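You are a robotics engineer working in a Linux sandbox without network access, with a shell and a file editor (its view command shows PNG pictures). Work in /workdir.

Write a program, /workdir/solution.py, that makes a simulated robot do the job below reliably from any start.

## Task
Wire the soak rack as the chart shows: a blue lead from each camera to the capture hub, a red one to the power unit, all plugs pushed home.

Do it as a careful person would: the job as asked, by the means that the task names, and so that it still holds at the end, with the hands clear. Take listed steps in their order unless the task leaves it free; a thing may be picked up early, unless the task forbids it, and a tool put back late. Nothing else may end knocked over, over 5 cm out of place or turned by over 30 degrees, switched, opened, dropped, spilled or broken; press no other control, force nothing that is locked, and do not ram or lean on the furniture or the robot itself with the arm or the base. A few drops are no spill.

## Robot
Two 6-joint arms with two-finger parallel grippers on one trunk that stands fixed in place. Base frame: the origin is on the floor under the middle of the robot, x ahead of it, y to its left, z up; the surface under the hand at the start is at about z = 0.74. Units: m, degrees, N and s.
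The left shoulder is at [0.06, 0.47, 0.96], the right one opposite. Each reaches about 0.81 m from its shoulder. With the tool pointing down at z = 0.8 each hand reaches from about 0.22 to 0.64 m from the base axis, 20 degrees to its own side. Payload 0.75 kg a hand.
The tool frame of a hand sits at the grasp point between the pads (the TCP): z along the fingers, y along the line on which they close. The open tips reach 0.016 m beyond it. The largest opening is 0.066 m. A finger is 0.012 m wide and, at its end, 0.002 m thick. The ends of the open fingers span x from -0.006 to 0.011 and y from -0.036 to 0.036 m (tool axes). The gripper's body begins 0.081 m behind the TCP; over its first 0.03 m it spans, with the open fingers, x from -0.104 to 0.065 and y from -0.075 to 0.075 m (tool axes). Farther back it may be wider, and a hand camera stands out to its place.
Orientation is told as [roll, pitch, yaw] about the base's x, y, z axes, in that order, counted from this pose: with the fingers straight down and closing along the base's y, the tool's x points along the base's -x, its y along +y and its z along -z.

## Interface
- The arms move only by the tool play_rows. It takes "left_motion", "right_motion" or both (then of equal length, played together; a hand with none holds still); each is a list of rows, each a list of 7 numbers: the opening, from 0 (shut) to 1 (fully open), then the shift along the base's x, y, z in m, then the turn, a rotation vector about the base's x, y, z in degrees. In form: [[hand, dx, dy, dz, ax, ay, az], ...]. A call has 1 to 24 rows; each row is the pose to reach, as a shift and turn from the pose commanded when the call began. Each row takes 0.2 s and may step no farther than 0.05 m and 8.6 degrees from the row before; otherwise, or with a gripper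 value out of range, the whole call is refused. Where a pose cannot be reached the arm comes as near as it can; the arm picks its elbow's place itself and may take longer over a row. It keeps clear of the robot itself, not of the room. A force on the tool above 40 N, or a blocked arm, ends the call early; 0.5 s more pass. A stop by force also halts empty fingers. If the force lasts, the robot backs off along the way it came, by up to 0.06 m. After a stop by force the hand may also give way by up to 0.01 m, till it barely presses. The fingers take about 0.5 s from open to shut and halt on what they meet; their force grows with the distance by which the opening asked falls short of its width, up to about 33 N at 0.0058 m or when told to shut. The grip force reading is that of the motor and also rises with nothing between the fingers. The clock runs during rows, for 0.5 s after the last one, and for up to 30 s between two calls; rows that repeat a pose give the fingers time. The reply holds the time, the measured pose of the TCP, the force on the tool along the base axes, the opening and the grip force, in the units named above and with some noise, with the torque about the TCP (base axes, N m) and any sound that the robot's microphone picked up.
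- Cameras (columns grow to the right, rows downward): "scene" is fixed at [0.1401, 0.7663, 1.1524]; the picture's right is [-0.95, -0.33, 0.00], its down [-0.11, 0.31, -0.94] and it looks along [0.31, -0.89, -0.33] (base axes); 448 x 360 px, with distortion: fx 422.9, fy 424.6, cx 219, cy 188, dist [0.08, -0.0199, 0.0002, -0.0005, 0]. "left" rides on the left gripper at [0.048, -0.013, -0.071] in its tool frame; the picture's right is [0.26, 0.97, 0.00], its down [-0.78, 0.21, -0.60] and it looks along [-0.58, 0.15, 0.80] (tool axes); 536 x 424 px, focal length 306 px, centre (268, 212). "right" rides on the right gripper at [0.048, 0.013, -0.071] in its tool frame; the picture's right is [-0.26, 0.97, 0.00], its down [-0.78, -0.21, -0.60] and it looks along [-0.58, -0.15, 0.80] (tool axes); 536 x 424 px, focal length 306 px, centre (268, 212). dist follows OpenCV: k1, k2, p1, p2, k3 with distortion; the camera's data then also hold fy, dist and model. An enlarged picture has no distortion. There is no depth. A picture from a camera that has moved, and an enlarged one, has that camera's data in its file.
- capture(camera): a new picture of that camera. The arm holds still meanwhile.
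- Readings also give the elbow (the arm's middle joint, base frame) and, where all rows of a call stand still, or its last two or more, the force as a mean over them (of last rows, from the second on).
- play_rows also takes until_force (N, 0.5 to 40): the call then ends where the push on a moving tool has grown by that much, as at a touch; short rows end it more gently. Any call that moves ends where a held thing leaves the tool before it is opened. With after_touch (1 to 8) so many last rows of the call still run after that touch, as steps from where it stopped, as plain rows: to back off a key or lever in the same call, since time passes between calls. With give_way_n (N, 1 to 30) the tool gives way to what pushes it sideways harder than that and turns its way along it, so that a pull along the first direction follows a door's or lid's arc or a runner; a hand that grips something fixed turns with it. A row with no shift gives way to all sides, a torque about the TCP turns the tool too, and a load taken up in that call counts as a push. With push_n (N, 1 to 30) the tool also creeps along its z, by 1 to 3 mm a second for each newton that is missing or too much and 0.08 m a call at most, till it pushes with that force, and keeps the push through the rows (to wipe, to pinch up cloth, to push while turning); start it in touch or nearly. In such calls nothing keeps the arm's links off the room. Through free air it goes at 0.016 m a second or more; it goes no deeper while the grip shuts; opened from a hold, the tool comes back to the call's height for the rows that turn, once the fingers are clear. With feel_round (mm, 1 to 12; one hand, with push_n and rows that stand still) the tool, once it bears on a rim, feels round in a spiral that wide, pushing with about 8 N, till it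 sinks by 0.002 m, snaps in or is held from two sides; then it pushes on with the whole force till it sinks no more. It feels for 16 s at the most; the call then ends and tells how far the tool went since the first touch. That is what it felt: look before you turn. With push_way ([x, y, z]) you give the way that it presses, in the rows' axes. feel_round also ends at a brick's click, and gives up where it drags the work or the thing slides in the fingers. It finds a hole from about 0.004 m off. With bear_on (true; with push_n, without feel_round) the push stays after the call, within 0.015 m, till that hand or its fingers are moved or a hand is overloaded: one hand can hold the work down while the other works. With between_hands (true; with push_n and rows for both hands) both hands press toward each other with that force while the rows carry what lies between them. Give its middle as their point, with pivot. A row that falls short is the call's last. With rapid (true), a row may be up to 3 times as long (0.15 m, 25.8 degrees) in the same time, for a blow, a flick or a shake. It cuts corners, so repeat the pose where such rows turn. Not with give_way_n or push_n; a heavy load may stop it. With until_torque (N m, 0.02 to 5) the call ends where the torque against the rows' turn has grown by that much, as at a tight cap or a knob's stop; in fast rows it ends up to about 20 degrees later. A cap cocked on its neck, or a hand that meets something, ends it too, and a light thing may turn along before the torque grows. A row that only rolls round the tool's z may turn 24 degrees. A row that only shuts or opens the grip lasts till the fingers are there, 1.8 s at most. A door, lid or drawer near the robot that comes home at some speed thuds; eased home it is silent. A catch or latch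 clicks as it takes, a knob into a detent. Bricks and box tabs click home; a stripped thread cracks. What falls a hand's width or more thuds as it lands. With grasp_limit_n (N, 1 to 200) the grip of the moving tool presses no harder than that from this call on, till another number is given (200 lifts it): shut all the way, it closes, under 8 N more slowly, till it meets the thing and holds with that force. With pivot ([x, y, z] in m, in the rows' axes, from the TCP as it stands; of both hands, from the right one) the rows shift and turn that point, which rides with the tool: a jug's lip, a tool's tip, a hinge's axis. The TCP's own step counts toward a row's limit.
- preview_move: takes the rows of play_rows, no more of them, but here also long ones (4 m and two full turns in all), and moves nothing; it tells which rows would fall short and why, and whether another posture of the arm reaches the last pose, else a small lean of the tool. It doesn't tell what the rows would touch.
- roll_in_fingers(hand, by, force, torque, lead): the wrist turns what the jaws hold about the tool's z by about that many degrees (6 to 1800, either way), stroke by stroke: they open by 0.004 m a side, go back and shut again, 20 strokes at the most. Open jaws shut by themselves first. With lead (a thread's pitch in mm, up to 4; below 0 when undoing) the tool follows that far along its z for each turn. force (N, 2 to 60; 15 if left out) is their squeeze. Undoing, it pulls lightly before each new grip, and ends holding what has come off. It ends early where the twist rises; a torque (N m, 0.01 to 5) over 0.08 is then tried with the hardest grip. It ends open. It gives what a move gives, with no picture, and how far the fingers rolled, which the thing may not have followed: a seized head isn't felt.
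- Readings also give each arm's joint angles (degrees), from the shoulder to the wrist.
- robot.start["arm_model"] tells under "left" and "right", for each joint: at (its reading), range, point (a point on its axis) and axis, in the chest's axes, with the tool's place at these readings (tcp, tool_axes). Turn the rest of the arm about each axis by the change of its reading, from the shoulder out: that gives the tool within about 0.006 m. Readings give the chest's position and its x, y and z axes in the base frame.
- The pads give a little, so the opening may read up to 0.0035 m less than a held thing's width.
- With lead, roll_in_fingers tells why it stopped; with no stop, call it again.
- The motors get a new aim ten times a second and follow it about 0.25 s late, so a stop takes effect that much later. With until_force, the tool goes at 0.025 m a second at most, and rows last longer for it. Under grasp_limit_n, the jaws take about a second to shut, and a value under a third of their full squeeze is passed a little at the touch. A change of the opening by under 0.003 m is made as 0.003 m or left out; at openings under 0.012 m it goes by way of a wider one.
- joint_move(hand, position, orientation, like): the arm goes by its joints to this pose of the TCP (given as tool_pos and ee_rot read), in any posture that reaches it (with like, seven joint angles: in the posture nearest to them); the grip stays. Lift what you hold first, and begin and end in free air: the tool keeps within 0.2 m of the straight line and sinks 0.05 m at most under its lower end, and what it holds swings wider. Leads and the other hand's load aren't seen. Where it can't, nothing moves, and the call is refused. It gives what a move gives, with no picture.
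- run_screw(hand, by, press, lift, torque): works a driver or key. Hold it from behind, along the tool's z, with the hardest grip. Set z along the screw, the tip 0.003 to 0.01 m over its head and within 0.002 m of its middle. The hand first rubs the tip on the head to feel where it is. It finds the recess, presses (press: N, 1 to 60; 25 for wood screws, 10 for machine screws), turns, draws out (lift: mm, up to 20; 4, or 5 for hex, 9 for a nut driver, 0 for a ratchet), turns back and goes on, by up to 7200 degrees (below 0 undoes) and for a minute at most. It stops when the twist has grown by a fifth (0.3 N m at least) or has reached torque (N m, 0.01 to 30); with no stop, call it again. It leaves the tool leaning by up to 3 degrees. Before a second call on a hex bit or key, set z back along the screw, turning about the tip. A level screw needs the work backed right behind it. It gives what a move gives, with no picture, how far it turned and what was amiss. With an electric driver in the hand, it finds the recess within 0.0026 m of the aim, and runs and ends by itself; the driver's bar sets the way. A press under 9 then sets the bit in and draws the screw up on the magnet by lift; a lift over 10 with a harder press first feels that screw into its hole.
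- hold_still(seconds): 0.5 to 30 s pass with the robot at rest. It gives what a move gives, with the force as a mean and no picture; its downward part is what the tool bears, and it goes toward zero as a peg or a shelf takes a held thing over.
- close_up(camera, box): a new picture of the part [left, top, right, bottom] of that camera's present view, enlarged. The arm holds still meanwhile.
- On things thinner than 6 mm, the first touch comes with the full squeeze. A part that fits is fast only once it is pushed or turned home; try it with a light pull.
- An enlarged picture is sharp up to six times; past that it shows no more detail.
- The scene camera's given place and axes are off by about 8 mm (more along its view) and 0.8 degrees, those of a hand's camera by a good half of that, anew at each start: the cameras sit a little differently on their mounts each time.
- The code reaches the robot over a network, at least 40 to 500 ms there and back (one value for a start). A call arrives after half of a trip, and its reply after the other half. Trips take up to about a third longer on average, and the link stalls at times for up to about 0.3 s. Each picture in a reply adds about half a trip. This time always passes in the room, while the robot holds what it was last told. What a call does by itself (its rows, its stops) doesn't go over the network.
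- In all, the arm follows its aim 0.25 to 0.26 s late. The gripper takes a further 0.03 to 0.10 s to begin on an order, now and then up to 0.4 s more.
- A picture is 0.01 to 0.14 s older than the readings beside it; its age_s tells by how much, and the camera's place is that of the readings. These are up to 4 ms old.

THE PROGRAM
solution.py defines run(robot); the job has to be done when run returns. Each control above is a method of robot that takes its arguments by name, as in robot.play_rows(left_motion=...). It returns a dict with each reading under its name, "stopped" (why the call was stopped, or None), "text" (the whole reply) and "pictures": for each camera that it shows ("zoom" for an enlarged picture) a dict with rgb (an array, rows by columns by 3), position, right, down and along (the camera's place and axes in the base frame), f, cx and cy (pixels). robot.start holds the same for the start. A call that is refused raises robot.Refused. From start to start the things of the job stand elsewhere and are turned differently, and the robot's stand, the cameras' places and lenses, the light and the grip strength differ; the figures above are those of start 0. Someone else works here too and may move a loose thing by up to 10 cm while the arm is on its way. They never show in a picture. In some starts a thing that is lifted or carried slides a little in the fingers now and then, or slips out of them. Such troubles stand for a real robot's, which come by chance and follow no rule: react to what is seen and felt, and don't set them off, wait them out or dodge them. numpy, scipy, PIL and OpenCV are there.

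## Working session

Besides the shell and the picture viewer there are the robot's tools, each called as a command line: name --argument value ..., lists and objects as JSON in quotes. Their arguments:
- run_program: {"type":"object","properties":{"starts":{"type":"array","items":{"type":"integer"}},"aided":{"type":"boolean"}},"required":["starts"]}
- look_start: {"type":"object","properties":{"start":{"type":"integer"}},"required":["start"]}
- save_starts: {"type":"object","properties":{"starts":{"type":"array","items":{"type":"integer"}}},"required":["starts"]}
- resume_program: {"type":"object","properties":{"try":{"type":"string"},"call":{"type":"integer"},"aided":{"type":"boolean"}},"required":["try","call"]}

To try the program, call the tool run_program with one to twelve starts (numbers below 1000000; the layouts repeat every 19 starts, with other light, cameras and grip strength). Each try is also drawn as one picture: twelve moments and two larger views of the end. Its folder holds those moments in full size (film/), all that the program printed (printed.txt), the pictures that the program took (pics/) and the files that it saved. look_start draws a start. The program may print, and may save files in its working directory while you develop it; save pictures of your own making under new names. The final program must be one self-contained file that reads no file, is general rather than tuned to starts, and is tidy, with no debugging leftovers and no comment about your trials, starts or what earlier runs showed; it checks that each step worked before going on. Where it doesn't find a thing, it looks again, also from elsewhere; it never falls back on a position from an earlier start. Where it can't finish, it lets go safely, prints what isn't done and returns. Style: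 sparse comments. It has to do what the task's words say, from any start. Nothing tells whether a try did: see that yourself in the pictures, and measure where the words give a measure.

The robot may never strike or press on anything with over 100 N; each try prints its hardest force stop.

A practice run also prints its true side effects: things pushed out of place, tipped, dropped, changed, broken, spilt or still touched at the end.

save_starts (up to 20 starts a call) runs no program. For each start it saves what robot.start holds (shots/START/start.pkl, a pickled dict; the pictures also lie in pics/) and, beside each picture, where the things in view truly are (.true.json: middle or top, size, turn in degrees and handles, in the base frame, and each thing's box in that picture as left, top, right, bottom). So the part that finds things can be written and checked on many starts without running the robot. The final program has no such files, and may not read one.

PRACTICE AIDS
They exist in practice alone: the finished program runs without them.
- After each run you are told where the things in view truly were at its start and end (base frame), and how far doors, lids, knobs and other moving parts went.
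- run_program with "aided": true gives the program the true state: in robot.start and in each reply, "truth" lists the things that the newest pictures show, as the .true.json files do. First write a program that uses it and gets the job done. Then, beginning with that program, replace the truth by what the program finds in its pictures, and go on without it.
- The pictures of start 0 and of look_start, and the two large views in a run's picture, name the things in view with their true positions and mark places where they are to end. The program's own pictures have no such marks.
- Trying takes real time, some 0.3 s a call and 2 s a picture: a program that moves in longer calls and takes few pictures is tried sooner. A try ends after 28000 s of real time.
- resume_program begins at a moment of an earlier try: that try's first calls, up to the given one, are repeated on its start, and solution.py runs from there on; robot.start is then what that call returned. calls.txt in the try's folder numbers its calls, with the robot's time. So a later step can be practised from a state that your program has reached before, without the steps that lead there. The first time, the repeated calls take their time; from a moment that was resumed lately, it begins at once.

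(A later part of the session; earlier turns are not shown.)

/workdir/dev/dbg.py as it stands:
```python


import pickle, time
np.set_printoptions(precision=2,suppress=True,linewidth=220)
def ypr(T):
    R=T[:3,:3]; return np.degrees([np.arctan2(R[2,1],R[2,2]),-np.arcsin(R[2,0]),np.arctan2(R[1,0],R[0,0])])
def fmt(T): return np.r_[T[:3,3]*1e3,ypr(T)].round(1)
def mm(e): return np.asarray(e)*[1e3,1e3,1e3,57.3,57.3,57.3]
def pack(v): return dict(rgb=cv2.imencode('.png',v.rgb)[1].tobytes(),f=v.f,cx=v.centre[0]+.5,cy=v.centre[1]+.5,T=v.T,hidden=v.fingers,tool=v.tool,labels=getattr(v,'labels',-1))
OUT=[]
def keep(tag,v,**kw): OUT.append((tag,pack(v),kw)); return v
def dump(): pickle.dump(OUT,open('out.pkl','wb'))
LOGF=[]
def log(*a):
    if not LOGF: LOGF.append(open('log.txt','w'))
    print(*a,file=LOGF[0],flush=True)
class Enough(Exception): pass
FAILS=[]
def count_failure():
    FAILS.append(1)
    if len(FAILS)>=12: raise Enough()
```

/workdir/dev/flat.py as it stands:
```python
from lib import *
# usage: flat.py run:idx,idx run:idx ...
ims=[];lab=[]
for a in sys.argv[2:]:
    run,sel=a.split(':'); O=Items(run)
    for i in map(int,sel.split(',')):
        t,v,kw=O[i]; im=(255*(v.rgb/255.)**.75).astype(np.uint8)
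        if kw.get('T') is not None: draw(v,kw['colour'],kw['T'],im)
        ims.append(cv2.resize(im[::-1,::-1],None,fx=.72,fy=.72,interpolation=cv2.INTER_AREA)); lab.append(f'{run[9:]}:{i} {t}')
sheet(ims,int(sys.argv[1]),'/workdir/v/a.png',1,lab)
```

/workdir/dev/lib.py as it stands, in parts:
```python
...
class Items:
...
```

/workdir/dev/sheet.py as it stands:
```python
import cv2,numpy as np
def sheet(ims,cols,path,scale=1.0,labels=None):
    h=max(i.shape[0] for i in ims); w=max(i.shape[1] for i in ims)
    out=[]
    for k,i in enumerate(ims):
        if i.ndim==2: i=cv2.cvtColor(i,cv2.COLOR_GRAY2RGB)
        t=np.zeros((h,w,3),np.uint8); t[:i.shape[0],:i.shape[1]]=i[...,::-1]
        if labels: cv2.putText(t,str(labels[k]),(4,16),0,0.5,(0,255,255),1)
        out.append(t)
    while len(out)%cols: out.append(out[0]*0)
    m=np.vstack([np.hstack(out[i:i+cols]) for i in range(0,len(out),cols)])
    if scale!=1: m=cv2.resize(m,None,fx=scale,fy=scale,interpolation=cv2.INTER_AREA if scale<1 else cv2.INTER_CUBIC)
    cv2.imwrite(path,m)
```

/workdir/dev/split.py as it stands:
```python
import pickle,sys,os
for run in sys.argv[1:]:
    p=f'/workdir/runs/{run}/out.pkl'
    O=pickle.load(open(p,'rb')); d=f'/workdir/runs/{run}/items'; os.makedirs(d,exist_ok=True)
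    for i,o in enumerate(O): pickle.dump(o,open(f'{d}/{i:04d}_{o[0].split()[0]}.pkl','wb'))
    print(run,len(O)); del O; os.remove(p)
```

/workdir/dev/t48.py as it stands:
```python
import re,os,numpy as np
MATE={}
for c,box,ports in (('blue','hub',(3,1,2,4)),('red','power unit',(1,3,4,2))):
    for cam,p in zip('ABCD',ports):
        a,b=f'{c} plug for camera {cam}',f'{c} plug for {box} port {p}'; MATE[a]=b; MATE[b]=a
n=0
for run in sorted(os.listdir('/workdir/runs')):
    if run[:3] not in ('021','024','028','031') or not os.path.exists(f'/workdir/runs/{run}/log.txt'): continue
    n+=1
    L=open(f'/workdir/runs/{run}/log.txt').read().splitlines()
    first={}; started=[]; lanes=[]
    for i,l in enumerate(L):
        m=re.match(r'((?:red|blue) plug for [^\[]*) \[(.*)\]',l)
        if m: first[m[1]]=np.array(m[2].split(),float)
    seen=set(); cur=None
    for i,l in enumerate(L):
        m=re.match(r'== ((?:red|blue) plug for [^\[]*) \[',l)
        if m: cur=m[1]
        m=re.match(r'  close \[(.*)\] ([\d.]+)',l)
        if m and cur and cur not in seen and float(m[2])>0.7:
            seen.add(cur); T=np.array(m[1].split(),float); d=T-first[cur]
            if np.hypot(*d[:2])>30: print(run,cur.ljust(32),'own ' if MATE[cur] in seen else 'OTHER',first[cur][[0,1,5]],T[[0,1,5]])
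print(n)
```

run_program --starts '[57,58,59,60,61,64,65,66,67,68,69,70]'

```text
start 57: the program ran to its end; ended at 2016 s after 1069 calls; force stops 1, the hardest at 40 N; side effects: none; picture: runs/032_start57/film.png
truly, at the start (base frame, m): data lead middle [0.278, 0.262, 0.742]; data plug middle [0.391, 0.294, 0.745], turned -85.0 degrees; data plug middle [0.393, 0.246, 0.745], turned -86.0 degrees; data lead middle [0.304, 0.198, 0.743]; data plug middle [0.42, 0.201, 0.745], turned -100.0 degrees; data plug middle [0.412, 0.154, 0.745], turned -101.0 degrees; data lead middle [0.298, 0.092, 0.742]; data plug middle [0.414, 0.105, 0.745], turned -96.0 degrees; data plug middle [0.409, 0.057, 0.745], turned -96.0 degrees; data lead middle [0.352, -0.014, 0.742]; data plug middle [0.464, 0.018, 0.745], turned -86.0 degrees; data plug middle [0.467, -0.03, 0.745], turned -86.0 degrees; power lead middle [0.311, -0.1, 0.742]; power plug middle [0.426, -0.081, 0.746], turned -92.0 degrees; power plug middle [0.424, -0.129, 0.746], turned -92.0 degrees; power lead middle [0.289, -0.199, 0.742]
truly, at the end (base frame, m): data lead middle [0.408, 0.109, 0.756]; data plug middle [0.519, 0.163, 0.772], turned -90.0 degrees; data plug middle [0.519, 0.062, 0.772], turned -90.0 degrees; data lead middle [0.424, 0.11, 0.756]; data plug middle [0.519, 0.231, 0.772], turned -90.0 degrees; data plug middle [0.519, -0.008, 0.772], turned -90.0 degrees; data lead middle [0.434, 0.059, 0.755]; data plug middle [0.519, 0.197, 0.772], turned -90.0 degrees; data plug middle [0.519, -0.078, 0.772], turned -90.0 degrees; data lead middle [0.434, -0.008, 0.755]; data plug middle [0.519, 0.129, 0.772], turned -90.0 degrees; data plug middle [0.519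, -0.148, 0.772], turned -90.0 degrees; power lead middle [0.434, -0.108, 0.755]; power plug middle [0.519, 0.028, 0.772], turned -90.0 degrees; power plug middle [0.519, -0.249, 0.772], turned -90.0 degrees; power lead middle [0.433, -0.177, 0.755]
Trouble with the blue plug for camera B: it sits badly in the fingers
All the plugs are home.

start 58: the program ran to its end; ended at 1891 s after 1082 calls; force stops 1, the hardest at 40 N; side effects: none; picture: runs/032_start58/film.png
truly, at the start (base frame, m): data lead middle [0.308, 0.276, 0.742]; data plug middle [0.397, 0.351, 0.745], turned -62.0 degrees; data plug middle [0.419, 0.308, 0.745], turned -62.0 degrees; data lead middle [0.307, 0.203, 0.744]; data plug middle [0.421, 0.239, 0.745], turned -80.0 degrees; data plug middle [0.42, 0.193, 0.745], turned -84.0 degrees; data lead middle [0.336, 0.153, 0.743]; data plug middle [0.453, 0.149, 0.745], turned -101.0 degrees; data plug middle [0.44, 0.103, 0.745], turned -104.0 degrees; data lead middle [0.345, 0.025, 0.742]; data plug middle [0.457, 0.055, 0.745], turned -87.0 degrees; data plug middle [0.46, 0.007, 0.745], turned -87.0 degrees; power lead middle [0.307, -0.053, 0.742]; power plug middle [0.422, -0.036, 0.746], turned -93.0 degrees; power plug middle [0.419, -0.083, 0.746], turned -93.0 degrees; power lead middle [0.366, -0.118, 0.742]
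truly, at the end (base frame, m): data lead middle [0.408, 0.159, 0.757]; data plug middle [0.519, 0.213, 0.772], turned -90.0 degrees; data plug middle [0.519, 0.112, 0.772], turned -90.0 degrees; data lead middle [0.432, 0.153, 0.755]; data plug middle [0.519, 0.281, 0.772], turned -90.0 degrees; data plug middle [0.519, 0.042, 0.772], turned -90.0 degrees; data lead middle [0.456, 0.099, 0.76]; data plug middle [0.519, 0.247, 0.772], turned -90.0 degrees; data plug middle [0.519, -0.028, 0.772], turned -90.0 degrees; data lead middle [0.436, 0.042, 0.752]; data plug middle [0.519, 0.179, 0.772], turned -90.0 degrees; data plug middle [0.519, -0.098, 0.772], turned -90.0 degrees; power lead middle [0.435, -0.06, 0.753]; power plug middle [0.519, 0.078, 0.772], turned -90.0 degrees; power plug middle [0.519, -0.199, 0.772], turned -90.0 degrees; power lead middle [0.434, -0.132, 0.755]
All the plugs are home.

start 59: the program ran to its end; ended at 1742 s after 1152 calls; force stops 1, the hardest at 40 N; side effects: none; picture: runs/032_start59/film.png
truly, at the start (base frame, m): data lead middle [0.354, 0.384, 0.742]; data plug middle [0.456, 0.44, 0.745], turned -73.0 degrees; data plug middle [0.47, 0.394, 0.745], turned -73.0 degrees; data lead middle [0.277, 0.203, 0.742]; data plug middle [0.389, 0.235, 0.745], turned -85.0 degrees; data plug middle [0.392, 0.19, 0.746], turned -87.0 degrees; data lead middle [0.364, 0.226, 0.743]; data plug middle [0.474, 0.252, 0.745], turned -83.0 degrees; data plug middle [0.48, 0.204, 0.745], turned -83.0 degrees; data lead middle [0.351, 0.159, 0.743]; data plug middle [0.467, 0.154, 0.745], turned -105.0 degrees; data plug middle [0.455, 0.107, 0.745], turned -105.0 degrees; power lead middle [0.349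, 0.067, 0.742]; power plug middle [0.465, 0.056, 0.746], turned -108.0 degrees; power plug middle [0.451, 0.01, 0.746], turned -108.0 degrees; power lead middle [0.363, -0.023, 0.742]
truly, at the end (base frame, m): data lead middle [0.408, 0.259, 0.757]; data plug middle [0.519, 0.313, 0.772], turned -90.0 degrees; data plug middle [0.519, 0.212, 0.772], turned -90.0 degrees; data lead middle [0.468, 0.211, 0.764]; data plug middle [0.519, 0.347, 0.772], turned -90.0 degrees; data plug middle [0.519, 0.072, 0.772], turned -90.0 degrees; data lead middle [0.424, 0.262, 0.756]; data plug middle [0.519, 0.381, 0.772], turned -90.0 degrees; data plug middle [0.519, 0.142, 0.772], turned -90.0 degrees; data lead middle [0.438, 0.139, 0.758]; data plug middle [0.519, 0.279, 0.772], turned -90.0 degrees; data plug middle [0.519, 0.002, 0.772], turned -90.0 degrees; power lead middle [0.434, 0.04, 0.753]; power plug middle [0.519, 0.178, 0.772], turned -90.0 degrees; power plug middle [0.519, -0.099, 0.772], turned -91.0 degrees; power lead middle [0.434, -0.029, 0.753]
Trouble with the blue plug for camera D: the left arm stopped in row 2 (left hand): the force on the tool passed its limit at 40 N (the readings are from after the stop); the commanded pose is now the measured one
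Trouble with the blue plug for camera C: it could not be made out in the fingers
All the plugs are home.

start 60: the program ran to its end; ended at 1884 s after 1098 calls; force stops 0; side effects: none; picture: runs/032_start60/film.png
truly, at the start (base frame, m): data lead middle [0.384, 0.301, 0.742]; data plug middle [0.495, 0.335, 0.745], turned -85.0 degrees; data plug middle [0.499, 0.287, 0.745], turned -85.0 degrees; data lead middle [0.374, 0.225, 0.742]; data plug middle [0.49, 0.229, 0.745], turned -100.0 degrees; data plug middle [0.482, 0.182, 0.745], turned -100.0 degrees; data lead middle [0.297, 0.104, 0.743]; data plug middle [0.418, 0.087, 0.745], turned -110.0 degrees; data plug middle [0.39, 0.043, 0.745], turned -106.0 degrees; data lead middle [0.364, 0.049, 0.742]; data plug middle [0.48, 0.039, 0.745], turned -107.0 degrees; data plug middle [0.466, -0.007, 0.745], turned -107.0 degrees; power lead middle [0.357, -0.121, 0.743]; power plug middle [0.459, -0.065, 0.746], turned -71.0 degrees; power plug middle [0.472, -0.109, 0.746], turned -79.0 degrees; power lead middle [0.336, -0.178, 0.743]
truly, at the end (base frame, m): data lead middle [0.408, 0.11, 0.756]; data plug middle [0.519, 0.163, 0.772], turned -90.0 degrees; data plug middle [0.519, 0.062, 0.772], turned -90.0 degrees; data lead middle [0.424, 0.11, 0.755]; data plug middle [0.519, 0.231, 0.772], turned -90.0 degrees; data plug middle [0.519, -0.008, 0.772], turned -90.0 degrees; data lead middle [0.436, 0.063, 0.755]; data plug middle [0.519, 0.197, 0.772], turned -90.0 degrees; data plug middle [0.519, -0.078, 0.772], turned -90.0 degrees; data lead middle [0.435, -0.01, 0.753]; data plug middle [0.519, 0.129, 0.772], turned -90.0 degrees; data plug middle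 [0.519, -0.148, 0.772], turned -90.0 degrees; power lead middle [0.441, -0.107, 0.756]; power plug middle [0.519, 0.028, 0.772], turned -90.0 degrees; power plug middle [0.519, -0.249, 0.772], turned -90.0 degrees; power lead middle [0.444, -0.182, 0.757]
All the plugs are home.

start 61: the program ran to its end; ended at 1907 s after 1194 calls; force stops 1, the hardest at 40 N; side effects: none; picture: runs/032_start61/film.png
truly, at the start (base frame, m): data lead middle [0.365, 0.395, 0.744]; data plug middle [0.477, 0.441, 0.745], turned -81.0 degrees; data plug middle [0.477, 0.392, 0.745], turned -77.0 degrees; data lead middle [0.354, 0.372, 0.743]; data plug middle [0.467, 0.347, 0.745], turned -112.0 degrees; data plug middle [0.448, 0.304, 0.745], turned -114.0 degrees; data lead middle [0.308, 0.222, 0.743]; data plug middle [0.424, 0.242, 0.745], turned -91.0 degrees; data plug middle [0.42, 0.196, 0.745], turned -93.0 degrees; data lead middle [0.329, 0.162, 0.743]; data plug middle [0.444, 0.152, 0.745], turned -105.0 degrees; data plug middle [0.432, 0.106, 0.745], turned -108.0 degrees; power lead middle [0.371, 0.03, 0.742]; power plug middle [0.482, 0.065, 0.746], turned -85.0 degrees; power plug middle [0.487, 0.017, 0.746], turned -85.0 degrees; power lead middle [0.302, -0.019, 0.745]
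truly, at the end (base frame, m): data lead middle [0.435, 0.285, 0.758]; data plug middle [0.519, 0.212, 0.772], turned -90.0 degrees; data plug middle [0.519, 0.381, 0.772], turned -90.0 degrees; data lead middle [0.425, 0.257, 0.758]; data plug middle [0.519, 0.313, 0.772], turned -90.0 degrees; data plug middle [0.519, 0.142, 0.772], turned -90.0 degrees; data lead middle [0.462, 0.207, 0.76]; data plug middle [0.519, 0.347, 0.772], turned -90.0 degrees; data plug middle [0.519, 0.072, 0.772], turned -90.0 degrees; data lead middle [0.437, 0.14, 0.756]; data plug middle [0.519, 0.279, 0.772], turned -90.0 degrees; power lead middle [0.434, 0.038, 0.754]; power plug middle [0.519, 0.178, 0.772], turned -89.0 degrees; power lead middle [0.452, -0.033, 0.759]; power plug middle [0.519, 0.108, 0.772], turned 91.0 degrees; power plug middle [0.519, -0.167, 0.772], turned 90.0 degrees
Trouble with the blue plug for camera C: it could not be made out in the fingers
All the plugs are home.

start 64: the program ran to its end; ended at 2121 s after 1181 calls; force stops 1, the hardest at 40 N; side effects: none; picture: runs/032_start64/film.png
truly, at the start (base frame, m): data lead middle [0.297, 0.265, 0.743]; data plug middle [0.379, 0.349, 0.745], turned -56.0 degrees; data plug middle [0.405, 0.307, 0.745], turned -55.0 degrees; data lead middle [0.368, 0.238, 0.743]; data plug middle [0.484, 0.247, 0.745], turned -99.0 degrees; data plug middle [0.477, 0.199, 0.745], turned -99.0 degrees; data lead middle [0.357, 0.139, 0.742]; data plug middle [0.473, 0.149, 0.745], turned -97.0 degrees; data plug middle [0.467, 0.101, 0.745], turned -97.0 degrees; data lead middle [0.323, 0.034, 0.742]; data plug middle [0.438, 0.055, 0.745], turned -92.0 degrees; data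 plug middle [0.436, 0.007, 0.745], turned -92.0 degrees; power lead middle [0.349, -0.091, 0.742]; power plug middle [0.449, -0.031, 0.746], turned -71.0 degrees; power plug middle [0.464, -0.076, 0.746], turned -76.0 degrees; power lead middle [0.324, -0.134, 0.743]
truly, at the end (base frame, m): data lead middle [0.435, 0.183, 0.768]; data plug middle [0.519, 0.213, 0.772], turned -90.0 degrees; data plug middle [0.519, 0.112, 0.772], turned -90.0 degrees; data lead middle [0.425, 0.159, 0.758]; data plug middle [0.519, 0.281, 0.772], turned -90.0 degrees; data plug middle [0.519, 0.042, 0.772], turned -90.0 degrees; data lead middle [0.434, 0.109, 0.754]; data plug middle [0.519, 0.247, 0.772], turned -90.0 degrees; data plug middle [0.519, -0.028, 0.772], turned -90.0 degrees; data lead middle [0.435, 0.04, 0.754]; data plug middle [0.519, 0.179, 0.772], turned -90.0 degrees; data plug middle [0.519, -0.098, 0.772], turned -90.0 degrees; power lead middle [0.434, -0.059, 0.755]; power plug middle [0.519, 0.078, 0.772], turned -90.0 degrees; power plug middle [0.519, -0.199, 0.772], turned -90.0 degrees; power lead middle [0.433, -0.126, 0.757]
Trouble with the red plug: the fingers closed to 10 mm
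Trouble with the blue plug for camera A: the fingers closed to 0 mm
All the plugs are home.

start 65: the program ran to its end; ended at 1595 s after 1054 calls; force stops 0; side effects: none; picture: runs/032_start65/film.png
truly, at the start (base frame, m): data lead middle [0.338, 0.394, 0.742]; data plug middle [0.453, 0.372, 0.745], turned -113.0 degrees; data plug middle [0.434, 0.328, 0.745], turned -113.0 degrees; data lead middle [0.36, 0.221, 0.742]; data plug middle [0.469, 0.261, 0.745], turned -82.0 degrees; data plug middle [0.476, 0.213, 0.745], turned -82.0 degrees; data lead middle [0.355, 0.148, 0.742]; data plug middle [0.47, 0.167, 0.745], turned -93.0 degrees; data plug middle [0.468, 0.119, 0.745], turned -93.0 degrees; data lead middle [0.321, 0.075, 0.742]; data plug middle [0.437, 0.08, 0.745], turned -99.0 degrees; data plug middle [0.429, 0.033, 0.745], turned -99.0 degrees; power lead middle [0.353, -0.101, 0.742]; power plug middle [0.451, -0.038, 0.746], turned -73.0 degrees; power plug middle [0.468, -0.082, 0.746], turned -70.0 degrees; power lead middle [0.342, -0.121, 0.745]
truly, at the end (base frame, m): data lead middle [0.408, 0.159, 0.756]; data plug middle [0.519, 0.213, 0.772], turned -90.0 degrees; data plug middle [0.519, 0.112, 0.772], turned -90.0 degrees; data lead middle [0.424, 0.161, 0.756]; data plug middle [0.519, 0.281, 0.772], turned -90.0 degrees; data plug middle [0.519, 0.042, 0.772], turned -90.0 degrees; data lead middle [0.433, 0.11, 0.755]; data plug middle [0.519, 0.247, 0.772], turned -90.0 degrees; data plug middle [0.519, -0.028, 0.772], turned -90.0 degrees; data lead middle [0.434, 0.04, 0.755]; data plug middle [0.519, 0.179, 0.772], turned -90.0 degrees; data plug middle [0.519, -0.098, 0.772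], turned -90.0 degrees; power lead middle [0.434, -0.06, 0.754]; power plug middle [0.519, 0.078, 0.772], turned -90.0 degrees; power plug middle [0.519, -0.199, 0.772], turned -90.0 degrees; power lead middle [0.434, -0.127, 0.757]
All the plugs are home.

start 66: the program ran to its end; ended at 1699 s after 1097 calls; force stops 0; side effects: none; picture: runs/032_start66/film.png
truly, at the start (base frame, m): data lead middle [0.331, 0.314, 0.742]; data plug middle [0.438, 0.36, 0.745], turned -79.0 degrees; data plug middle [0.447, 0.313, 0.745], turned -79.0 degrees; data lead middle [0.363, 0.228, 0.742]; data plug middle [0.472, 0.269, 0.745], turned -81.0 degrees; data plug middle [0.479, 0.221, 0.745], turned -81.0 degrees; data lead middle [0.349, 0.134, 0.742]; data plug middle [0.46, 0.167, 0.745], turned -85.0 degrees; data plug middle [0.464, 0.12, 0.745], turned -85.0 degrees; data lead middle [0.37, 0.009, 0.743]; data plug middle [0.467, 0.075, 0.745], turned -67.0 degrees; data plug middle [0.484, 0.03, 0.745], turned -69.0 degrees; power lead middle [0.374, -0.062, 0.743]; power plug middle [0.489, -0.049, 0.746], turned -90.0 degrees; power plug middle [0.487, -0.097, 0.746], turned -97.0 degrees; power lead middle [0.329, -0.192, 0.742]
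truly, at the end (base frame, m): data lead middle [0.408, 0.159, 0.756]; data plug middle [0.519, 0.213, 0.772], turned -90.0 degrees; data plug middle [0.519, 0.112, 0.772], turned -90.0 degrees; data lead middle [0.424, 0.161, 0.756]; data plug middle [0.519, 0.281, 0.772], turned -90.0 degrees; data plug middle [0.519, 0.042, 0.772], turned -90.0 degrees; data lead middle [0.434, 0.109, 0.755]; data plug middle [0.519, 0.247, 0.772], turned -90.0 degrees; data plug middle [0.519, -0.028, 0.772], turned -90.0 degrees; data lead middle [0.434, 0.041, 0.754]; data plug middle [0.519, 0.179, 0.772], turned -90.0 degrees; data plug middle [0.519, -0.098, 0.772], turned -90.0 degrees; power lead middle [0.471, -0.056, 0.762]; power plug middle [0.519, 0.078, 0.772], turned 91.0 degrees; power lead middle [0.433, -0.127, 0.755]; power plug middle [0.519, 0.008, 0.772], turned -90.0 degrees
All the plugs are home.

start 67: the program ran to its end; ended at 1750 s after 1101 calls; force stops 1, the hardest at 40 N; side effects: none; picture: runs/032_start67/film.png
truly, at the start (base frame, m): data lead middle [0.301, 0.379, 0.742]; data plug middle [0.415, 0.399, 0.745], turned -92.0 degrees; data plug middle [0.414, 0.351, 0.745], turned -92.0 degrees; data lead middle [0.272, 0.205, 0.742]; data plug middle [0.363, 0.279, 0.745], turned -63.0 degrees; data plug middle [0.385, 0.236, 0.745], turned -63.0 degrees; data lead middle [0.37, 0.202, 0.745]; data plug middle [0.485, 0.199, 0.745], turned -105.0 degrees; data plug middle [0.473, 0.152, 0.745], turned -105.0 degrees; data lead middle [0.371, 0.08, 0.742]; data plug middle [0.479, 0.097, 0.745], turned -81.0 degrees; data plug middle [0.487, 0.05, 0.745], turned -81.0 degrees; power lead middle [0.309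, 0.034, 0.742]; power plug middle [0.42, 0.044, 0.746], turned -96.0 degrees; power plug middle [0.423, -0.002, 0.746], turned -99.0 degrees; power lead middle [0.325, -0.026, 0.744]
truly, at the end (base frame, m): data lead middle [0.408, 0.209, 0.756]; data plug middle [0.519, 0.263, 0.772], turned -90.0 degrees; data plug middle [0.519, 0.162, 0.772], turned -90.0 degrees; data lead middle [0.424, 0.211, 0.756]; data plug middle [0.519, 0.331, 0.772], turned -90.0 degrees; data plug middle [0.519, 0.092, 0.772], turned -90.0 degrees; data lead middle [0.432, 0.157, 0.756]; data plug middle [0.519, 0.297, 0.772], turned -90.0 degrees; data plug middle [0.519, 0.022, 0.772], turned -90.0 degrees; data lead middle [0.435, 0.097, 0.754]; data plug middle [0.519, 0.229, 0.772], turned -90.0 degrees; power lead middle [0.434, -0.009, 0.755]; power plug middle [0.519, 0.128, 0.772], turned -89.0 degrees; power lead middle [0.433, -0.078, 0.756]; power plug middle [0.519, 0.058, 0.772], turned -89.0 degrees; power plug middle [0.519, -0.217, 0.772], turned -90.0 degrees
Trouble with the blue plug for hub port 2: the fingers came down on something
All the plugs are home.

start 68: the program ran to its end; ended at 1682 s after 1055 calls; force stops 1, the hardest at 40 N; side effects: none; picture: runs/032_start68/film.png
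truly, at the start (base frame, m): data lead middle [0.39, 0.381, 0.742]; data plug middle [0.506, 0.371, 0.745], turned -107.0 degrees; data plug middle [0.492, 0.325, 0.745], turned -107.0 degrees; data lead middle [0.288, 0.169, 0.743]; data plug middle [0.385, 0.237, 0.745], turned -68.0 degrees; data plug middle [0.4, 0.191, 0.745], turned -70.0 degrees; data lead middle [0.33, 0.117, 0.743]; data plug middle [0.442, 0.147, 0.745], turned -87.0 degrees; data plug middle [0.445, 0.099, 0.745], turned -88.0 degrees; data lead middle [0.37, 0.043, 0.743]; data plug middle [0.486, 0.061, 0.745], turned -94.0 degrees; data plug middle [0.481, 0.013, 0.745], turned -94.0 degrees; power lead middle [0.369, -0.014, 0.743]; power plug middle [0.482, -0.027, 0.746], turned -102.0 degrees; power plug middle [0.472, -0.073, 0.746], turned -109.0 degrees; power lead middle [0.361, -0.178, 0.742]
truly, at the end (base frame, m): data lead middle [0.407, 0.161, 0.758]; data plug middle [0.519, 0.213, 0.772], turned -90.0 degrees; data plug middle [0.519, 0.112, 0.772], turned -90.0 degrees; data lead middle [0.433, 0.151, 0.762]; data plug middle [0.519, 0.281, 0.772], turned -90.0 degrees; data plug middle [0.519, 0.042, 0.772], turned -90.0 degrees; data lead middle [0.45, 0.098, 0.763]; data plug middle [0.519, 0.247, 0.772], turned -90.0 degrees; data plug middle [0.519, -0.028, 0.772], turned -90.0 degrees; data lead middle [0.437, 0.035, 0.754]; data plug middle [0.519, 0.179, 0.772], turned -90.0 degrees; data plug middle [0.519, -0.098, 0.772], turned -90.0 degrees; power lead middle [0.437, -0.05, 0.757]; power plug middle [0.519, 0.078, 0.771], turned -88.0 degrees; power plug middle [0.519, -0.199, 0.772], turned -98.0 degrees; power lead middle [0.434, -0.127, 0.758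]
All the plugs are home.

start 69: the program ran to its end; ended at 2004 s after 1122 calls; force stops 0; side effects: none; picture: runs/032_start69/film.png
truly, at the start (base frame, m): data lead middle [0.323, 0.335, 0.743]; data plug middle [0.432, 0.375, 0.745], turned -82.0 degrees; data plug middle [0.44, 0.328, 0.745], turned -82.0 degrees; data lead middle [0.295, 0.289, 0.743]; data plug middle [0.407, 0.245, 0.745], turned -116.0 degrees; data plug middle [0.375, 0.211, 0.745], turned -125.0 degrees; data lead middle [0.339, 0.187, 0.742]; data plug middle [0.447, 0.144, 0.745], turned -123.0 degrees; data plug middle [0.421, 0.104, 0.745], turned -123.0 degrees; data lead middle [0.339, 0.047, 0.742]; data plug middle [0.455, 0.057, 0.745], turned -97.0 degrees; data plug middle [0.449, 0.009, 0.745], turned -97.0 degrees; power lead middle [0.355, -0.024, 0.742]; power plug middle [0.472, -0.031, 0.746], turned -105.0 degrees; power plug middle [0.459, -0.077, 0.746], turned -105.0 degrees; power lead middle [0.319, -0.21, 0.742]
truly, at the end (base frame, m): data lead middle [0.421, 0.181, 0.76]; data plug middle [0.519, 0.213, 0.772], turned -90.0 degrees; data plug middle [0.519, 0.112, 0.772], turned -90.0 degrees; data lead middle [0.431, 0.153, 0.756]; data plug middle [0.519, 0.281, 0.772], turned -90.0 degrees; data plug middle [0.519, 0.042, 0.772], turned -90.0 degrees; data lead middle [0.434, 0.109, 0.756]; data plug middle [0.519, 0.247, 0.772], turned -90.0 degrees; data plug middle [0.519, -0.028, 0.772], turned -90.0 degrees; data lead middle [0.435, 0.04, 0.754]; data plug middle [0.519, 0.179, 0.772], turned -90.0 degrees; data plug middle [0.519, -0.098, 0.772], turned -90.0 degrees; power lead middle [0.435, -0.06,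 0.754]; power plug middle [0.519, 0.078, 0.772], turned -90.0 degrees; power plug middle [0.519, -0.199, 0.772], turned -90.0 degrees; power lead middle [0.434, -0.127, 0.757]
All the plugs are home.

start 70: the program crashed; ended at 981 s after 573 calls; force stops 0; side effects: none; picture: runs/032_start70/film.png
truly, at the start (base frame, m): data lead middle [0.336, 0.365, 0.742]; data plug middle [0.449, 0.388, 0.745], turned -87.0 degrees; data plug middle [0.451, 0.34, 0.745], turned -93.0 degrees; data lead middle [0.363, 0.289, 0.742]; data plug middle [0.474, 0.26, 0.745], turned -115.0 degrees; data plug middle [0.456, 0.216, 0.745], turned -117.0 degrees; data lead middle [0.273, 0.048, 0.742]; data plug middle [0.382, 0.089, 0.745], turned -82.0 degrees; data plug middle [0.389, 0.041, 0.745], turned -82.0 degrees; data lead middle [0.349, 0.026, 0.743]; data plug middle [0.461, 0.044, 0.745], turned -92.0 degrees; data plug middle [0.46, -0.004, 0.745], turned -92.0 degrees; power lead middle [0.364, -0.051, 0.742]; power plug middle [0.48, -0.042, 0.746], turned -98.0 degrees; power plug middle [0.474, -0.09, 0.746], turned -98.0 degrees; power lead middle [0.355, -0.125, 0.742]
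truly, at the end (base frame, m): data lead middle [0.337, 0.369, 0.742]; data plug middle [0.449, 0.388, 0.745], turned -87.0 degrees; data plug middle [0.451, 0.34, 0.745], turned -93.0 degrees; data plug middle [0.352, 0.272, 0.745], turned -105.0 degrees; data lead middle [0.354, 0.048, 0.747]; data plug middle [0.348, 0.164, 0.745], turned -28.0 degrees; data plug middle [0.332, -0.012, 0.749], turned 79.0 degrees; data lead middle [0.434, 0.039, 0.758]; data plug middle [0.519, 0.179, 0.772], turned -90.0 degrees; data plug middle [0.519, -0.098, 0.772], turned -90.0 degrees; power lead middle [0.433, -0.06, 0.756]; power plug middle [0.519, -0.199, 0.772], turned -90.0 degrees; power lead middle [0.247, -0.11, 0.741]; power plug middle [0.353, -0.126, 0.746], turned -108.0 degrees; power plug middle [0.352, -0.175, 0.746], turned -118.0 degrees; power lead middle [0.241, -0.265, 0.74]
's reach
While letting go: a pose is out of the left arm's reach
While letting go: a pose is out of the left arm's reach
While letting go: a pose is out of the left arm's reach
Trouble with the blue plug for hub port 2: a pose is out of the left arm's reach
While letting go: a pose is out of the left arm's reach
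While letting go: a pose is out of the left arm's reach
While letting go: a pose is out of the left arm's reach
Trouble with the blue plug for hub port 2: a pose is out of the left arm's reach
While letting go: a pose is out of the left arm's reach
While letting go: a pose is out of the left arm's reach
While letting go: a pose is out of the left arm's reach
Trouble with the blue plug for hub port 2: a pose is out of the left arm's reach
While letting go: a pose is out of the left arm's reach
While letting go: a pose is out of the left arm's reach
While letting go: a pose is out of the left arm's reach
Trouble with the blue plug for hub port 2: a pose is out of the left arm's reach
While letting go: a pose is out of the left arm's reach
While letting go: a pose is out of the left arm's reach
While letting go: a pose is out of the left arm's reach
Trouble with the red plug for camera B: a pose is out of the left arm's reach
While letting go: a pose is out of the left arm's reach
While letting go: a pose is out of the left arm's reach
While letting go: a pose is out of the left arm's reach
enough
Traceback (most recent call last):
  File "solution.py", line 1821, in run
    if job.views: keep('mark', job.views[-1]); job.survey()  #D
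                                               ~~~~~~~~~~^^
  File "solution.py", line 1400, in survey
    views.append(self.overlook(arm, [x + aside / 2, (y + aside) * arm.sign, 0], 0.19))
                 ~~~~~~~~~~~~~^^^^^^^^^^^^^^^^^^^^^^^^^^^^^^^^^^^^^^^^^^^^^^^^^^^^^^^
  File "solution.py", line 1391, in overlook
    arm.go(shifted(arm.T, z=max(0, min(0.09, goal[2, 3]) - arm.T[2, 3])), goal)
    ~~~~~~^^^^^^^^^^^^^^^^^^^^^^^^^^^^^^^^^^^^^^^^^^^^^^^^^^^^^^^^^^^^^^^^^^^^^
  File "solution.py", line 893, in go
    path = self.route(goals, pace)
  File "solution.py", line 880, in route
    raise Failed(f"a pose is out of the {self.side} arm's reach")
<run_path>.Failed: a pose is out of the left arm's reach
```

```bash
cd /workdir/dev; python3 split.py $(cd ../runs; ls -d 032_*) >/dev/null 2>&1; python3 t48.py | grep 032_; echo; grep -E "^==|^blue|^red|relay|moved|FAILED|close|STOP|pop" ../runs/032_start61/log.txt | sed -n '/^blue/,$p' | cut -c1-150 | grep -v "^red" | head -90
```

```text
blue plug for camera D [-169.    20.5    4.7    2.7    0.   -24.1] -0.088
blue plug for hub port 4 [-167.1   68.2    4.8    1.2    0.2  -10. ] 0.189
blue plug for camera C [-169.   117.1    4.7    0.6    0.5    4.4] -0.018
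blue plug for hub port 2 [-165.   162.8    4.7    0.     0.5    2.4] 0.257
blue plug for camera B [-166.6  206.4    4.8    0.9    0.   -47.9] 0.052
blue plug for hub port 1 [-162.5  253.7    4.7    0.2    0.3   -8.7] 0.291
blue plug for camera A [-169.6  306.7    4.8   -0.1    0.6    2.3] 0.122
blue plug for hub port 3 [-168.4  352.4    4.7    1.     0.3    4. ] 0.223
== red plug for power unit port 3 [-169.1 -161.6    5.6    0.3   -0.2  -19.3] t 675.0 pic 82
  close [-168.9 -162.1    4.6   -3.    -1.5  -19.1] 0.98 True
  closed 0.0105
== red plug for camera B [-169.7 -104.     5.1    0.6    0.3    7.1] t 727.2 pic 87
  close [-166.7  -96.     5.4    3.9   -0.3   69.9] 0.99 True
  relay right -20 0 0 False [-127.3 -110.9    6.     0.    -0.   -25. ]
  closed 0.0105
== red plug for camera B [-127.3 -110.9    6.     0.    -0.   -25. ] t 785.2 pic 90
  close [-123.  -102.5    6.1    1.5   -2.3    9.7] 0.99 True
  closed 0.0105
== red plug for power unit port 1 [-158.2  -44.5    5.6   -0.     0.3   34.9] t 844.0 pic 95
  close [-158.3  -44.8    5.9    1.1   -0.    34.8] 0.99 True
  closed 0.0106
== red plug for camera A [-168.6   -5.3    5.5    0.3    0.4   37.6] t 902.1 pic 100
  close [-170.9   -1.7    5.2   -3.1   -0.2   53.7] 0.99 True
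  closed 0.0106
== blue plug for camera D [-168.8   20.9    4.5    0.8    0.2  -23.8] t 958.7 pic 105
  close [-168.8   20.8    3.5    1.2    0.7  -23.9] 0.99 True
  closed 0.0148
      STOP stopped in row 4 (left hand): the force on the tool passed its limit a [ -17.6  -87.    46.3 -179.6   28.7 -179.4] [7.2, -10.5, 1.6]
== blue plug for hub port 4 [-167.4   68.6    4.6    0.8   -0.1   -9.4] t 1011.0 pic 110
  close [-164.3   66.6    3.8    1.1   -0.6  -21.7] 0.98 True
  closed 0.0148
== red plug for camera C [-167.6 -216.1    6.    -0.    -0.4    6.8] t 1062.4 pic 115
  close [-167.2 -215.8    5.1    2.1   -0.8    6.8] 0.99 True
  closed 0.0106
== red plug for power unit port 4 [-168.9 -262.2    5.1   -0.6    0.1    2.5] t 1116.5 pic 120
  close [-171.9 -280.2    4.4    4.2    0.1  -67.8] 0.99 True
  closed 0.0106
== blue plug for camera C [-171.5  115.1    4.3    2.6    0.7   31.4] t 1174.4 pic 125
  close [-171.5  115.1    4.3    2.6    0.7   31.4] 0.0 False
  moved blue plug for camera C [-171.5  115.1    4.3    2.6    0.7   31.4] [-78.9 234.1   4.9  -0.3   0.3 119.2] 0.95
  close [-81.  236.7   6.8  26.8  21.1 106.2] 0.94 True
  closed 0.0149
  FAILED it could not be made out in the fingers
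== blue plug for camera C [-156.  -15.    5.    0.   -0.    0.] t 1286.7 pic 143
  close [-159.7  -21.2    7.8   30.9    3.5  -16.6] 0.94 True
  closed 0.015
== blue plug for hub port 2 [-162.3  167.9    4.6   -2.5    0.2   29.3] t 1339.0 pic 148
  close [-172.4  188.9    4.3   -1.2    0.1   83.9] 1.0 True
  closed 0.0148
== blue plug for camera B [-166.7  206.8    4.6    0.8   -0.4  -47.7] t 1393.5 pic 153
  close [-166.6  206.8    4.1   -0.     0.4  -47.5] 1.0 True
  closed 0.0148
== blue plug for hub port 1 [-162.6  254.2    4.1    3.8   -0.3   -7.8] t 1449.3 pic 159
  moved blue plug for hub port 1 [-162.6  254.2    4.1    3.8   -0.3   -7.8] [-164.   309.7    4.1   -2.1    1.    66.2] 0.94
  close [-164.   309.5    4.    -0.1    2.2   66.2] 0.98 True
  closed 0.015
== red plug for camera D [-171.2 -317.8    5.5    0.4    0.7   42.9] t 1501.5 pic 164
  close [-171.2 -318.     4.8    1.8    0.1   42.7] 0.98 True
  closed 0.0106
== red plug for power unit port 2 [-170.7 -377.1    5.2   -0.2    0.5    6. ] t 1553.7 pic 169
  close [-170.7 -377.1    5.2   -0.2    0.5    6. ] 0.0 False
  moved blue plug for hub port 3 [-168.4  352.5    4.7    1.1    0.4    3.9] [-111.2  242.6    4.6    0.4    0.4  -23.7] 1.0
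  moved red plug for power unit port 2 [-170.7 -377.1    5.2   -0.2    0.5    6. ] [ -81.1 -305.4    5.7   -0.    -0.3  -56.7] 1.0
  close [ -80.9 -305.8    5.3   -1.3   -1.2  -56.8] 0.98 True
  closed 0.0105
== blue plug for camera A [-192.3  310.4    4.8   -0.9    0.1   79. ] t 1659.3 pic 188
  close [-192.1  310.3    4.4    0.2    2.4   78.5] 0.99 True
  closed 0.0149
== blue plug for hub port 3 [-111.2  243.     4.8    0.7    0.2  -23.5] t 1720.8 pic 194
  moved blue plug for hub port 3 [-111.2  243.     4.8    0.7    0.2  -23.5] [-116.9  239.1    4.7   -2.     0.6  128.7] 0.87
  close [-117.6  240.     7.4  -10.6    9.   127.5] 0.96 True
  relay left -20 0 0 True [-111.  270.    5.    0.   -0.    0.]
  closed 0.0018
== blue plug for hub port 3 [-111.  270.    5.    0.   -0.    0.] t 1768.0 pic 198
  close [-111.8  271.     6.   -15.6    3.7  -19.7] 0.98 True
  closed 0.015
```

```bash
cd /workdir/dev; grep -n -m1 FAILED ../runs/032_start70/log.txt; awk '/^== /{buf=""} {buf=buf $0 "\n"} /FAILED/{printf "%s",buf; n++; if(n>=2) exit}' ../runs/032_start70/log.txt | cut -c1-170; head -5 ../runs/032_start70/printed.txt;  echo; grep -E "^==|home" ../runs/032_start68/log.txt | tail -22 | cut -c1-120
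```

```text
232:  FAILED the fingers came down on something
== blue plug for camera C [-187.9   22.     5.     0.    -0.    30. ] t 884.4 pic 106
  moved blue plug for camera C [-187.9   22.     5.     0.    -0.    30. ] [-215.     0.5    5.     0.    -0.   168.8] 0.8
  close [-214.7    0.4    8.3  -40.1    0.   168.9] 0.99 True
  room 20.9 7.0 0
  plan None
  relay left -30 180 0 False [-187.9  -38.     5.     0.    -0.    30. ]
  grip -14 30 20.9
  hover [-0.8  0.4 -0.3  2.  -0.5 -0.1] 1.0
  at [  -8.01   34.34 -156.35   33.55  -25.56  -32.43] -28.09347413627028
  FAILED the fingers came down on something
== blue plug for camera C [-213.9    0.1    7.8  -38.1   -0.4  169.1] t 939.6 pic 109
  close [-214.9    0.5    9.2   13.3   -0.8  168.9] 0.93 True
  room 10.9 4.0 1
  plan False
  relay left 0 180 0 True [-187.9  -38.     5.     0.    -0.    30. ]
  grip -39 16 4.0
  hover [-2.7  1.7  3.9 -7.9 -2.   2.7] 0.56
  FAILED a pose is out of the left arm's reach
Trouble with the blue plug for camera C: the fingers came down on something
Trouble with the blue plug for camera C: a pose is out of the left arm's reach
While letting go: a pose is out of the left arm's reach
While letting go: a pose is out of the left arm's reach
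While letting go: a pose is out of the left arm's reach

== blue plug for hub port 3 [-13.3 377.1   4.3   1.6  -0.1 -17. ] t 1434.0 pic 146
  home [ 0.7 -0.1 -0.2 -1.5  0.4 -0.2] 1.0
== red plug for camera D [-168.3 -319.7    5.4    0.    -0.4   36.7] t 1485.7 pic 151
  home [ 0.7 -0.2 -0.1  0.1  0.1 -0. ] 0.99
== red plug for power unit port 2 [-166.9 -378.8    5.2   -0.7    0.1   22.1] t 1540.8 pic 156
  home [ 1.  -0.1  0.2 -0.3 -0.   0.2] 1.0
  home [ 0.5 -0.1 -0.2 -0.  -0.1 -0.6] 1.0
  home [ 0.7 -0.1 -0.1 -0.  -0.1 -0.3] 1.0
  home [ 0.7 -0.1 -0.   0.1 -0.  -0. ] 0.99
  home [ 0.6 -0.1 -0.1  0.1 -0.  -0.9] 0.99
  home [ 0.8 -0.1 -0.1  0.2 -0.1 -0.1] 1.0
  home [ 0.4 -0.  -0.1  1.2  0.1 -0.1] 0.99
  home [ 0.6  0.1  0.2 -0.1 -0.2 -0.1] 0.99
  home [ 0.3 -0.2 -0.   0.8  0.1 -0. ] 1.0
  home [ 0.9  0.2  0.1  0.1 -0.   0.3] 1.0
  home [ 0.4  0.2 -0.1 -1.1  0.3 -0.3] 1.0
  home [ 0.2 -0.3 -0.   0.1 -0.1  1.1] 1.0
  home [ 0.4  0.1 -0.2  0.2  0.1 -0.1] 0.99
  home [ 0.2 -0.  -0.3  0.7 -0.   0.3] 0.98
  home [ 0.2 -0.  -0.2 -0.7 -0.  -0.2] 0.99
  home [ 0.2 -0.1 -0.2 -0.3 -0.  -0.1] 0.96
  home [ 0.2 -0.1 -0.2 -0.5 -0.   0.2] 0.99
```

```bash
cd /workdir/dev; sed -i "s/('021','024','028','031')/tuple(sys.argv[1:])/; s/import re,os/import sys,re,os/" t48.py; python3 t48.py 032; sed -n '215,232p' ../runs/032_start70/log.txt | cut -c1-160; sed -n '243,262p' ../runs/032_start70/log.txt | cut -c1-160; awk '$2>880 && $2<1000' ../runs/032_start70/calls.txt | tr '\n' ';'; python3 - <<'E'
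from lib import *
O=Items('032_start70'); print([(i,O.tags[i]) for i in range(100,len(O))])
E
python3 flat.py 4 032_start70:103,104,105,106,107,108,109,110,111,112
```

```text
032_start57 red plug for power unit port 4   own  [-155.  -255.5   23.5] [-114.2 -269.4    4.4]
032_start57 red plug for camera D            OTHER [ -92.  -326.4    3.6] [ -83.3 -357.   -73. ]
032_start59 blue plug for camera C           OTHER [-169.8   94.9    0.7] [-84.8 235.2 106.9]
032_start59 red plug for camera D            OTHER [ -83.7 -341.   -16.3] [-116.  -232.8   40.2]
032_start59 red plug for power unit port 2   own  [ -81.3 -389.4  -19. ] [-134.8 -359.4  -91.1]
032_start60 blue plug for camera C           OTHER [-168.4  135.6   -1.3] [-114.6   60.    -7.5]
032_start60 red plug for camera B            OTHER [-170.   -96.8   -2.5] [-108.7 -230.7 -120.8]
032_start61 blue plug for camera C           OTHER [-169.   117.1    4.4] [-81.  236.7 106.2]
032_start61 blue plug for hub port 1         own  [-162.5  253.7   -8.7] [-164.   309.5   66.2]
032_start61 red plug for power unit port 2   own  [-170.6 -376.8    5.2] [ -80.9 -305.8  -56.8]
032_start61 blue plug for hub port 3         own  [-168.4  352.4    4. ] [-117.6  240.   127.5]
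032_start66 blue plug for camera D           own  [-158.7   34.5   10.9] [-77.8  35.7  -7.3]
032_start66 red plug for power unit port 1   own  [-166.3  -83.1    2.6] [-239.4  -52.3 -125.7]
032_start69 blue plug for hub port 1         own  [-162.5  278.6  -18. ] [-135.   295.3   24.4]
032_start69 red plug for camera D            OTHER [-170.8 -316.9   -2.9] [ -67.4 -344.7  -92.1]
032_start70 blue plug for camera C           OTHER [-166.8  109.2   15.5] [-119.5  215.6  170.1]
12
  close [-119.5  215.6    6.9   70.6   18.7  170.1] 0.88 True
  room 23.4 4.5 0
  plan None
  relay left 0 180 15 True [-187.9   22.     5.     0.    -0.    30. ]
  grip -37 16 4.5
  hover [-0.5  1.7  0.5  0.6  0.6 -1.9] 1.0
  at [-0.88  0.2  -0.09  0.12  0.41 -0.07] 0
  closed 0.0043
== blue plug for camera C [-187.9   22.     5.     0.    -0.    30. ] t 884.4 pic 106
  moved blue plug for camera C [-187.9   22.     5.     0.    -0.    30. ] [-215.     0.5    5.     0.    -0.   168.8] 0.8
  close [-214.7    0.4    8.3  -40.1    0.   168.9] 0.99 True
  room 20.9 7.0 0
  plan None
  relay left -30 180 0 False [-187.9  -38.     5.     0.    -0.    30. ]
  grip -14 30 20.9
  hover [-0.8  0.4 -0.3  2.  -0.5 -0.1] 1.0
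  at [  -8.01   34.34 -156.35   33.55  -25.56  -32.43] -28.09347413627028
  FAILED the fingers came down on something
== blue plug for camera C [-212.3   -0.8   13.3    5.4   -3.4  171. ] t 969.6 pic 112
  FAILED a pose is out of the left arm's reach
== blue plug for camera C [-212.3   -0.8   13.3    5.4   -3.4  171. ] t 970.9 pic 112
  FAILED a pose is out of the left arm's reach
== blue plug for hub port 2 [-174.8  175.8    4.9   -0.2    0.    65.3] t 972.1 pic 112
  FAILED a pose is out of the left arm's reach
== blue plug for hub port 2 [-174.8  175.8    4.9   -0.2    0.    65.3] t 973.4 pic 112
  FAILED a pose is out of the left arm's reach
== blue plug for hub port 2 [-174.8  175.8    4.9   -0.2    0.    65.3] t 974.7 pic 112
  FAILED a pose is out of the left arm's reach
== blue plug for hub port 2 [-174.8  175.8    4.9   -0.2    0.    65.3] t 976.0 pic 112
  FAILED a pose is out of the left arm's reach
== blue plug for hub port 2 [-174.8  175.8    4.9   -0.2    0.    65.3] t 977.2 pic 112
  FAILED a pose is out of the left arm's reach
== blue plug for hub port 2 [-174.8  175.8    4.9   -0.2    0.    65.3] t 978.5 pic 112
  FAILED a pose is out of the left arm's reach
== red plug for camera B [-165.9 -120.4    6.    -0.2    0.5  -17.8] t 979.8 pic 112
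  FAILED a pose is out of the left arm's reach
523 880.5 s play_rows;524 882.9 s play_rows;525 884.4 s play_rows;526 890.0 s play_rows;527 892.8 s play_rows;528 898.0 s play_rows;529 898.2 s capture;530 898.6 s close_up;531 905.0 s play_rows;532 910.5 s play_rows;533 910.6 s capture;534 912.4 s play_rows;535 912.5 s capture;536 912.8 s close_up;537 913.7 s play_rows;538 915.5 s play_rows;539 916.6 s play_rows;540 919.4 s play_rows;541 920.5 s play_rows;542 922.9 s play_rows;543 924.4 s play_rows;544 927.4 s play_rows;545 928.6 s play_rows;546 931.2 s play_rows;547 932.9 s play_rows;548 936.9 s play_rows;549 939.6 s play_rows;550 941.7 s play_rows;551 944.1 s play_rows;552 949.0 s play_rows;553 949.1 s capture;554 949.6 s close_up;555 955.4 s play_rows;556 957.3 s play_rows;557 959.6 s play_rows;558 959.7 s capture;559 962.3 s play_rows;560 966.3 s play_rows;561 966.5 s capture;562 966.7 s close_up;563 968.4 s play_rows;564 969.6 s play_rows;565 970.9 s play_rows;566 972.1 s play_rows;567 973.4 s play_rows;568 974.7 s play_rows;569 976.0 s play_rows;570 977.2 s play_rows;571 978.5 s play_rows;572 979.8 s play_rows;573 981.1 s play_rows;[(100, 'survey'), (101, 'survey'), (102, 'over'), (103, 'close'), (104, 'hover'), (105, 'neck'), (106, 'over'), (107, 'close'), (108, 'hover'), (109, 'over'), (110, 'close'), (111, 'hover')]Traceback (most recent call last):
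  File "/workdir/dev/flat.py", line 7, in <module>
    t,v,kw=O[i]; im=(255*(v.rgb/255.)**.75).astype(np.uint8)
           ~^^^
  File "/workdir/dev/lib.py", line 27, in __getitem__
    t,d,kw=s.all[i] if s.all else pickle.load(open(s.files[i],'rb'))
                                                   ~~~~~~~^^^
IndexError: list index out of range
```

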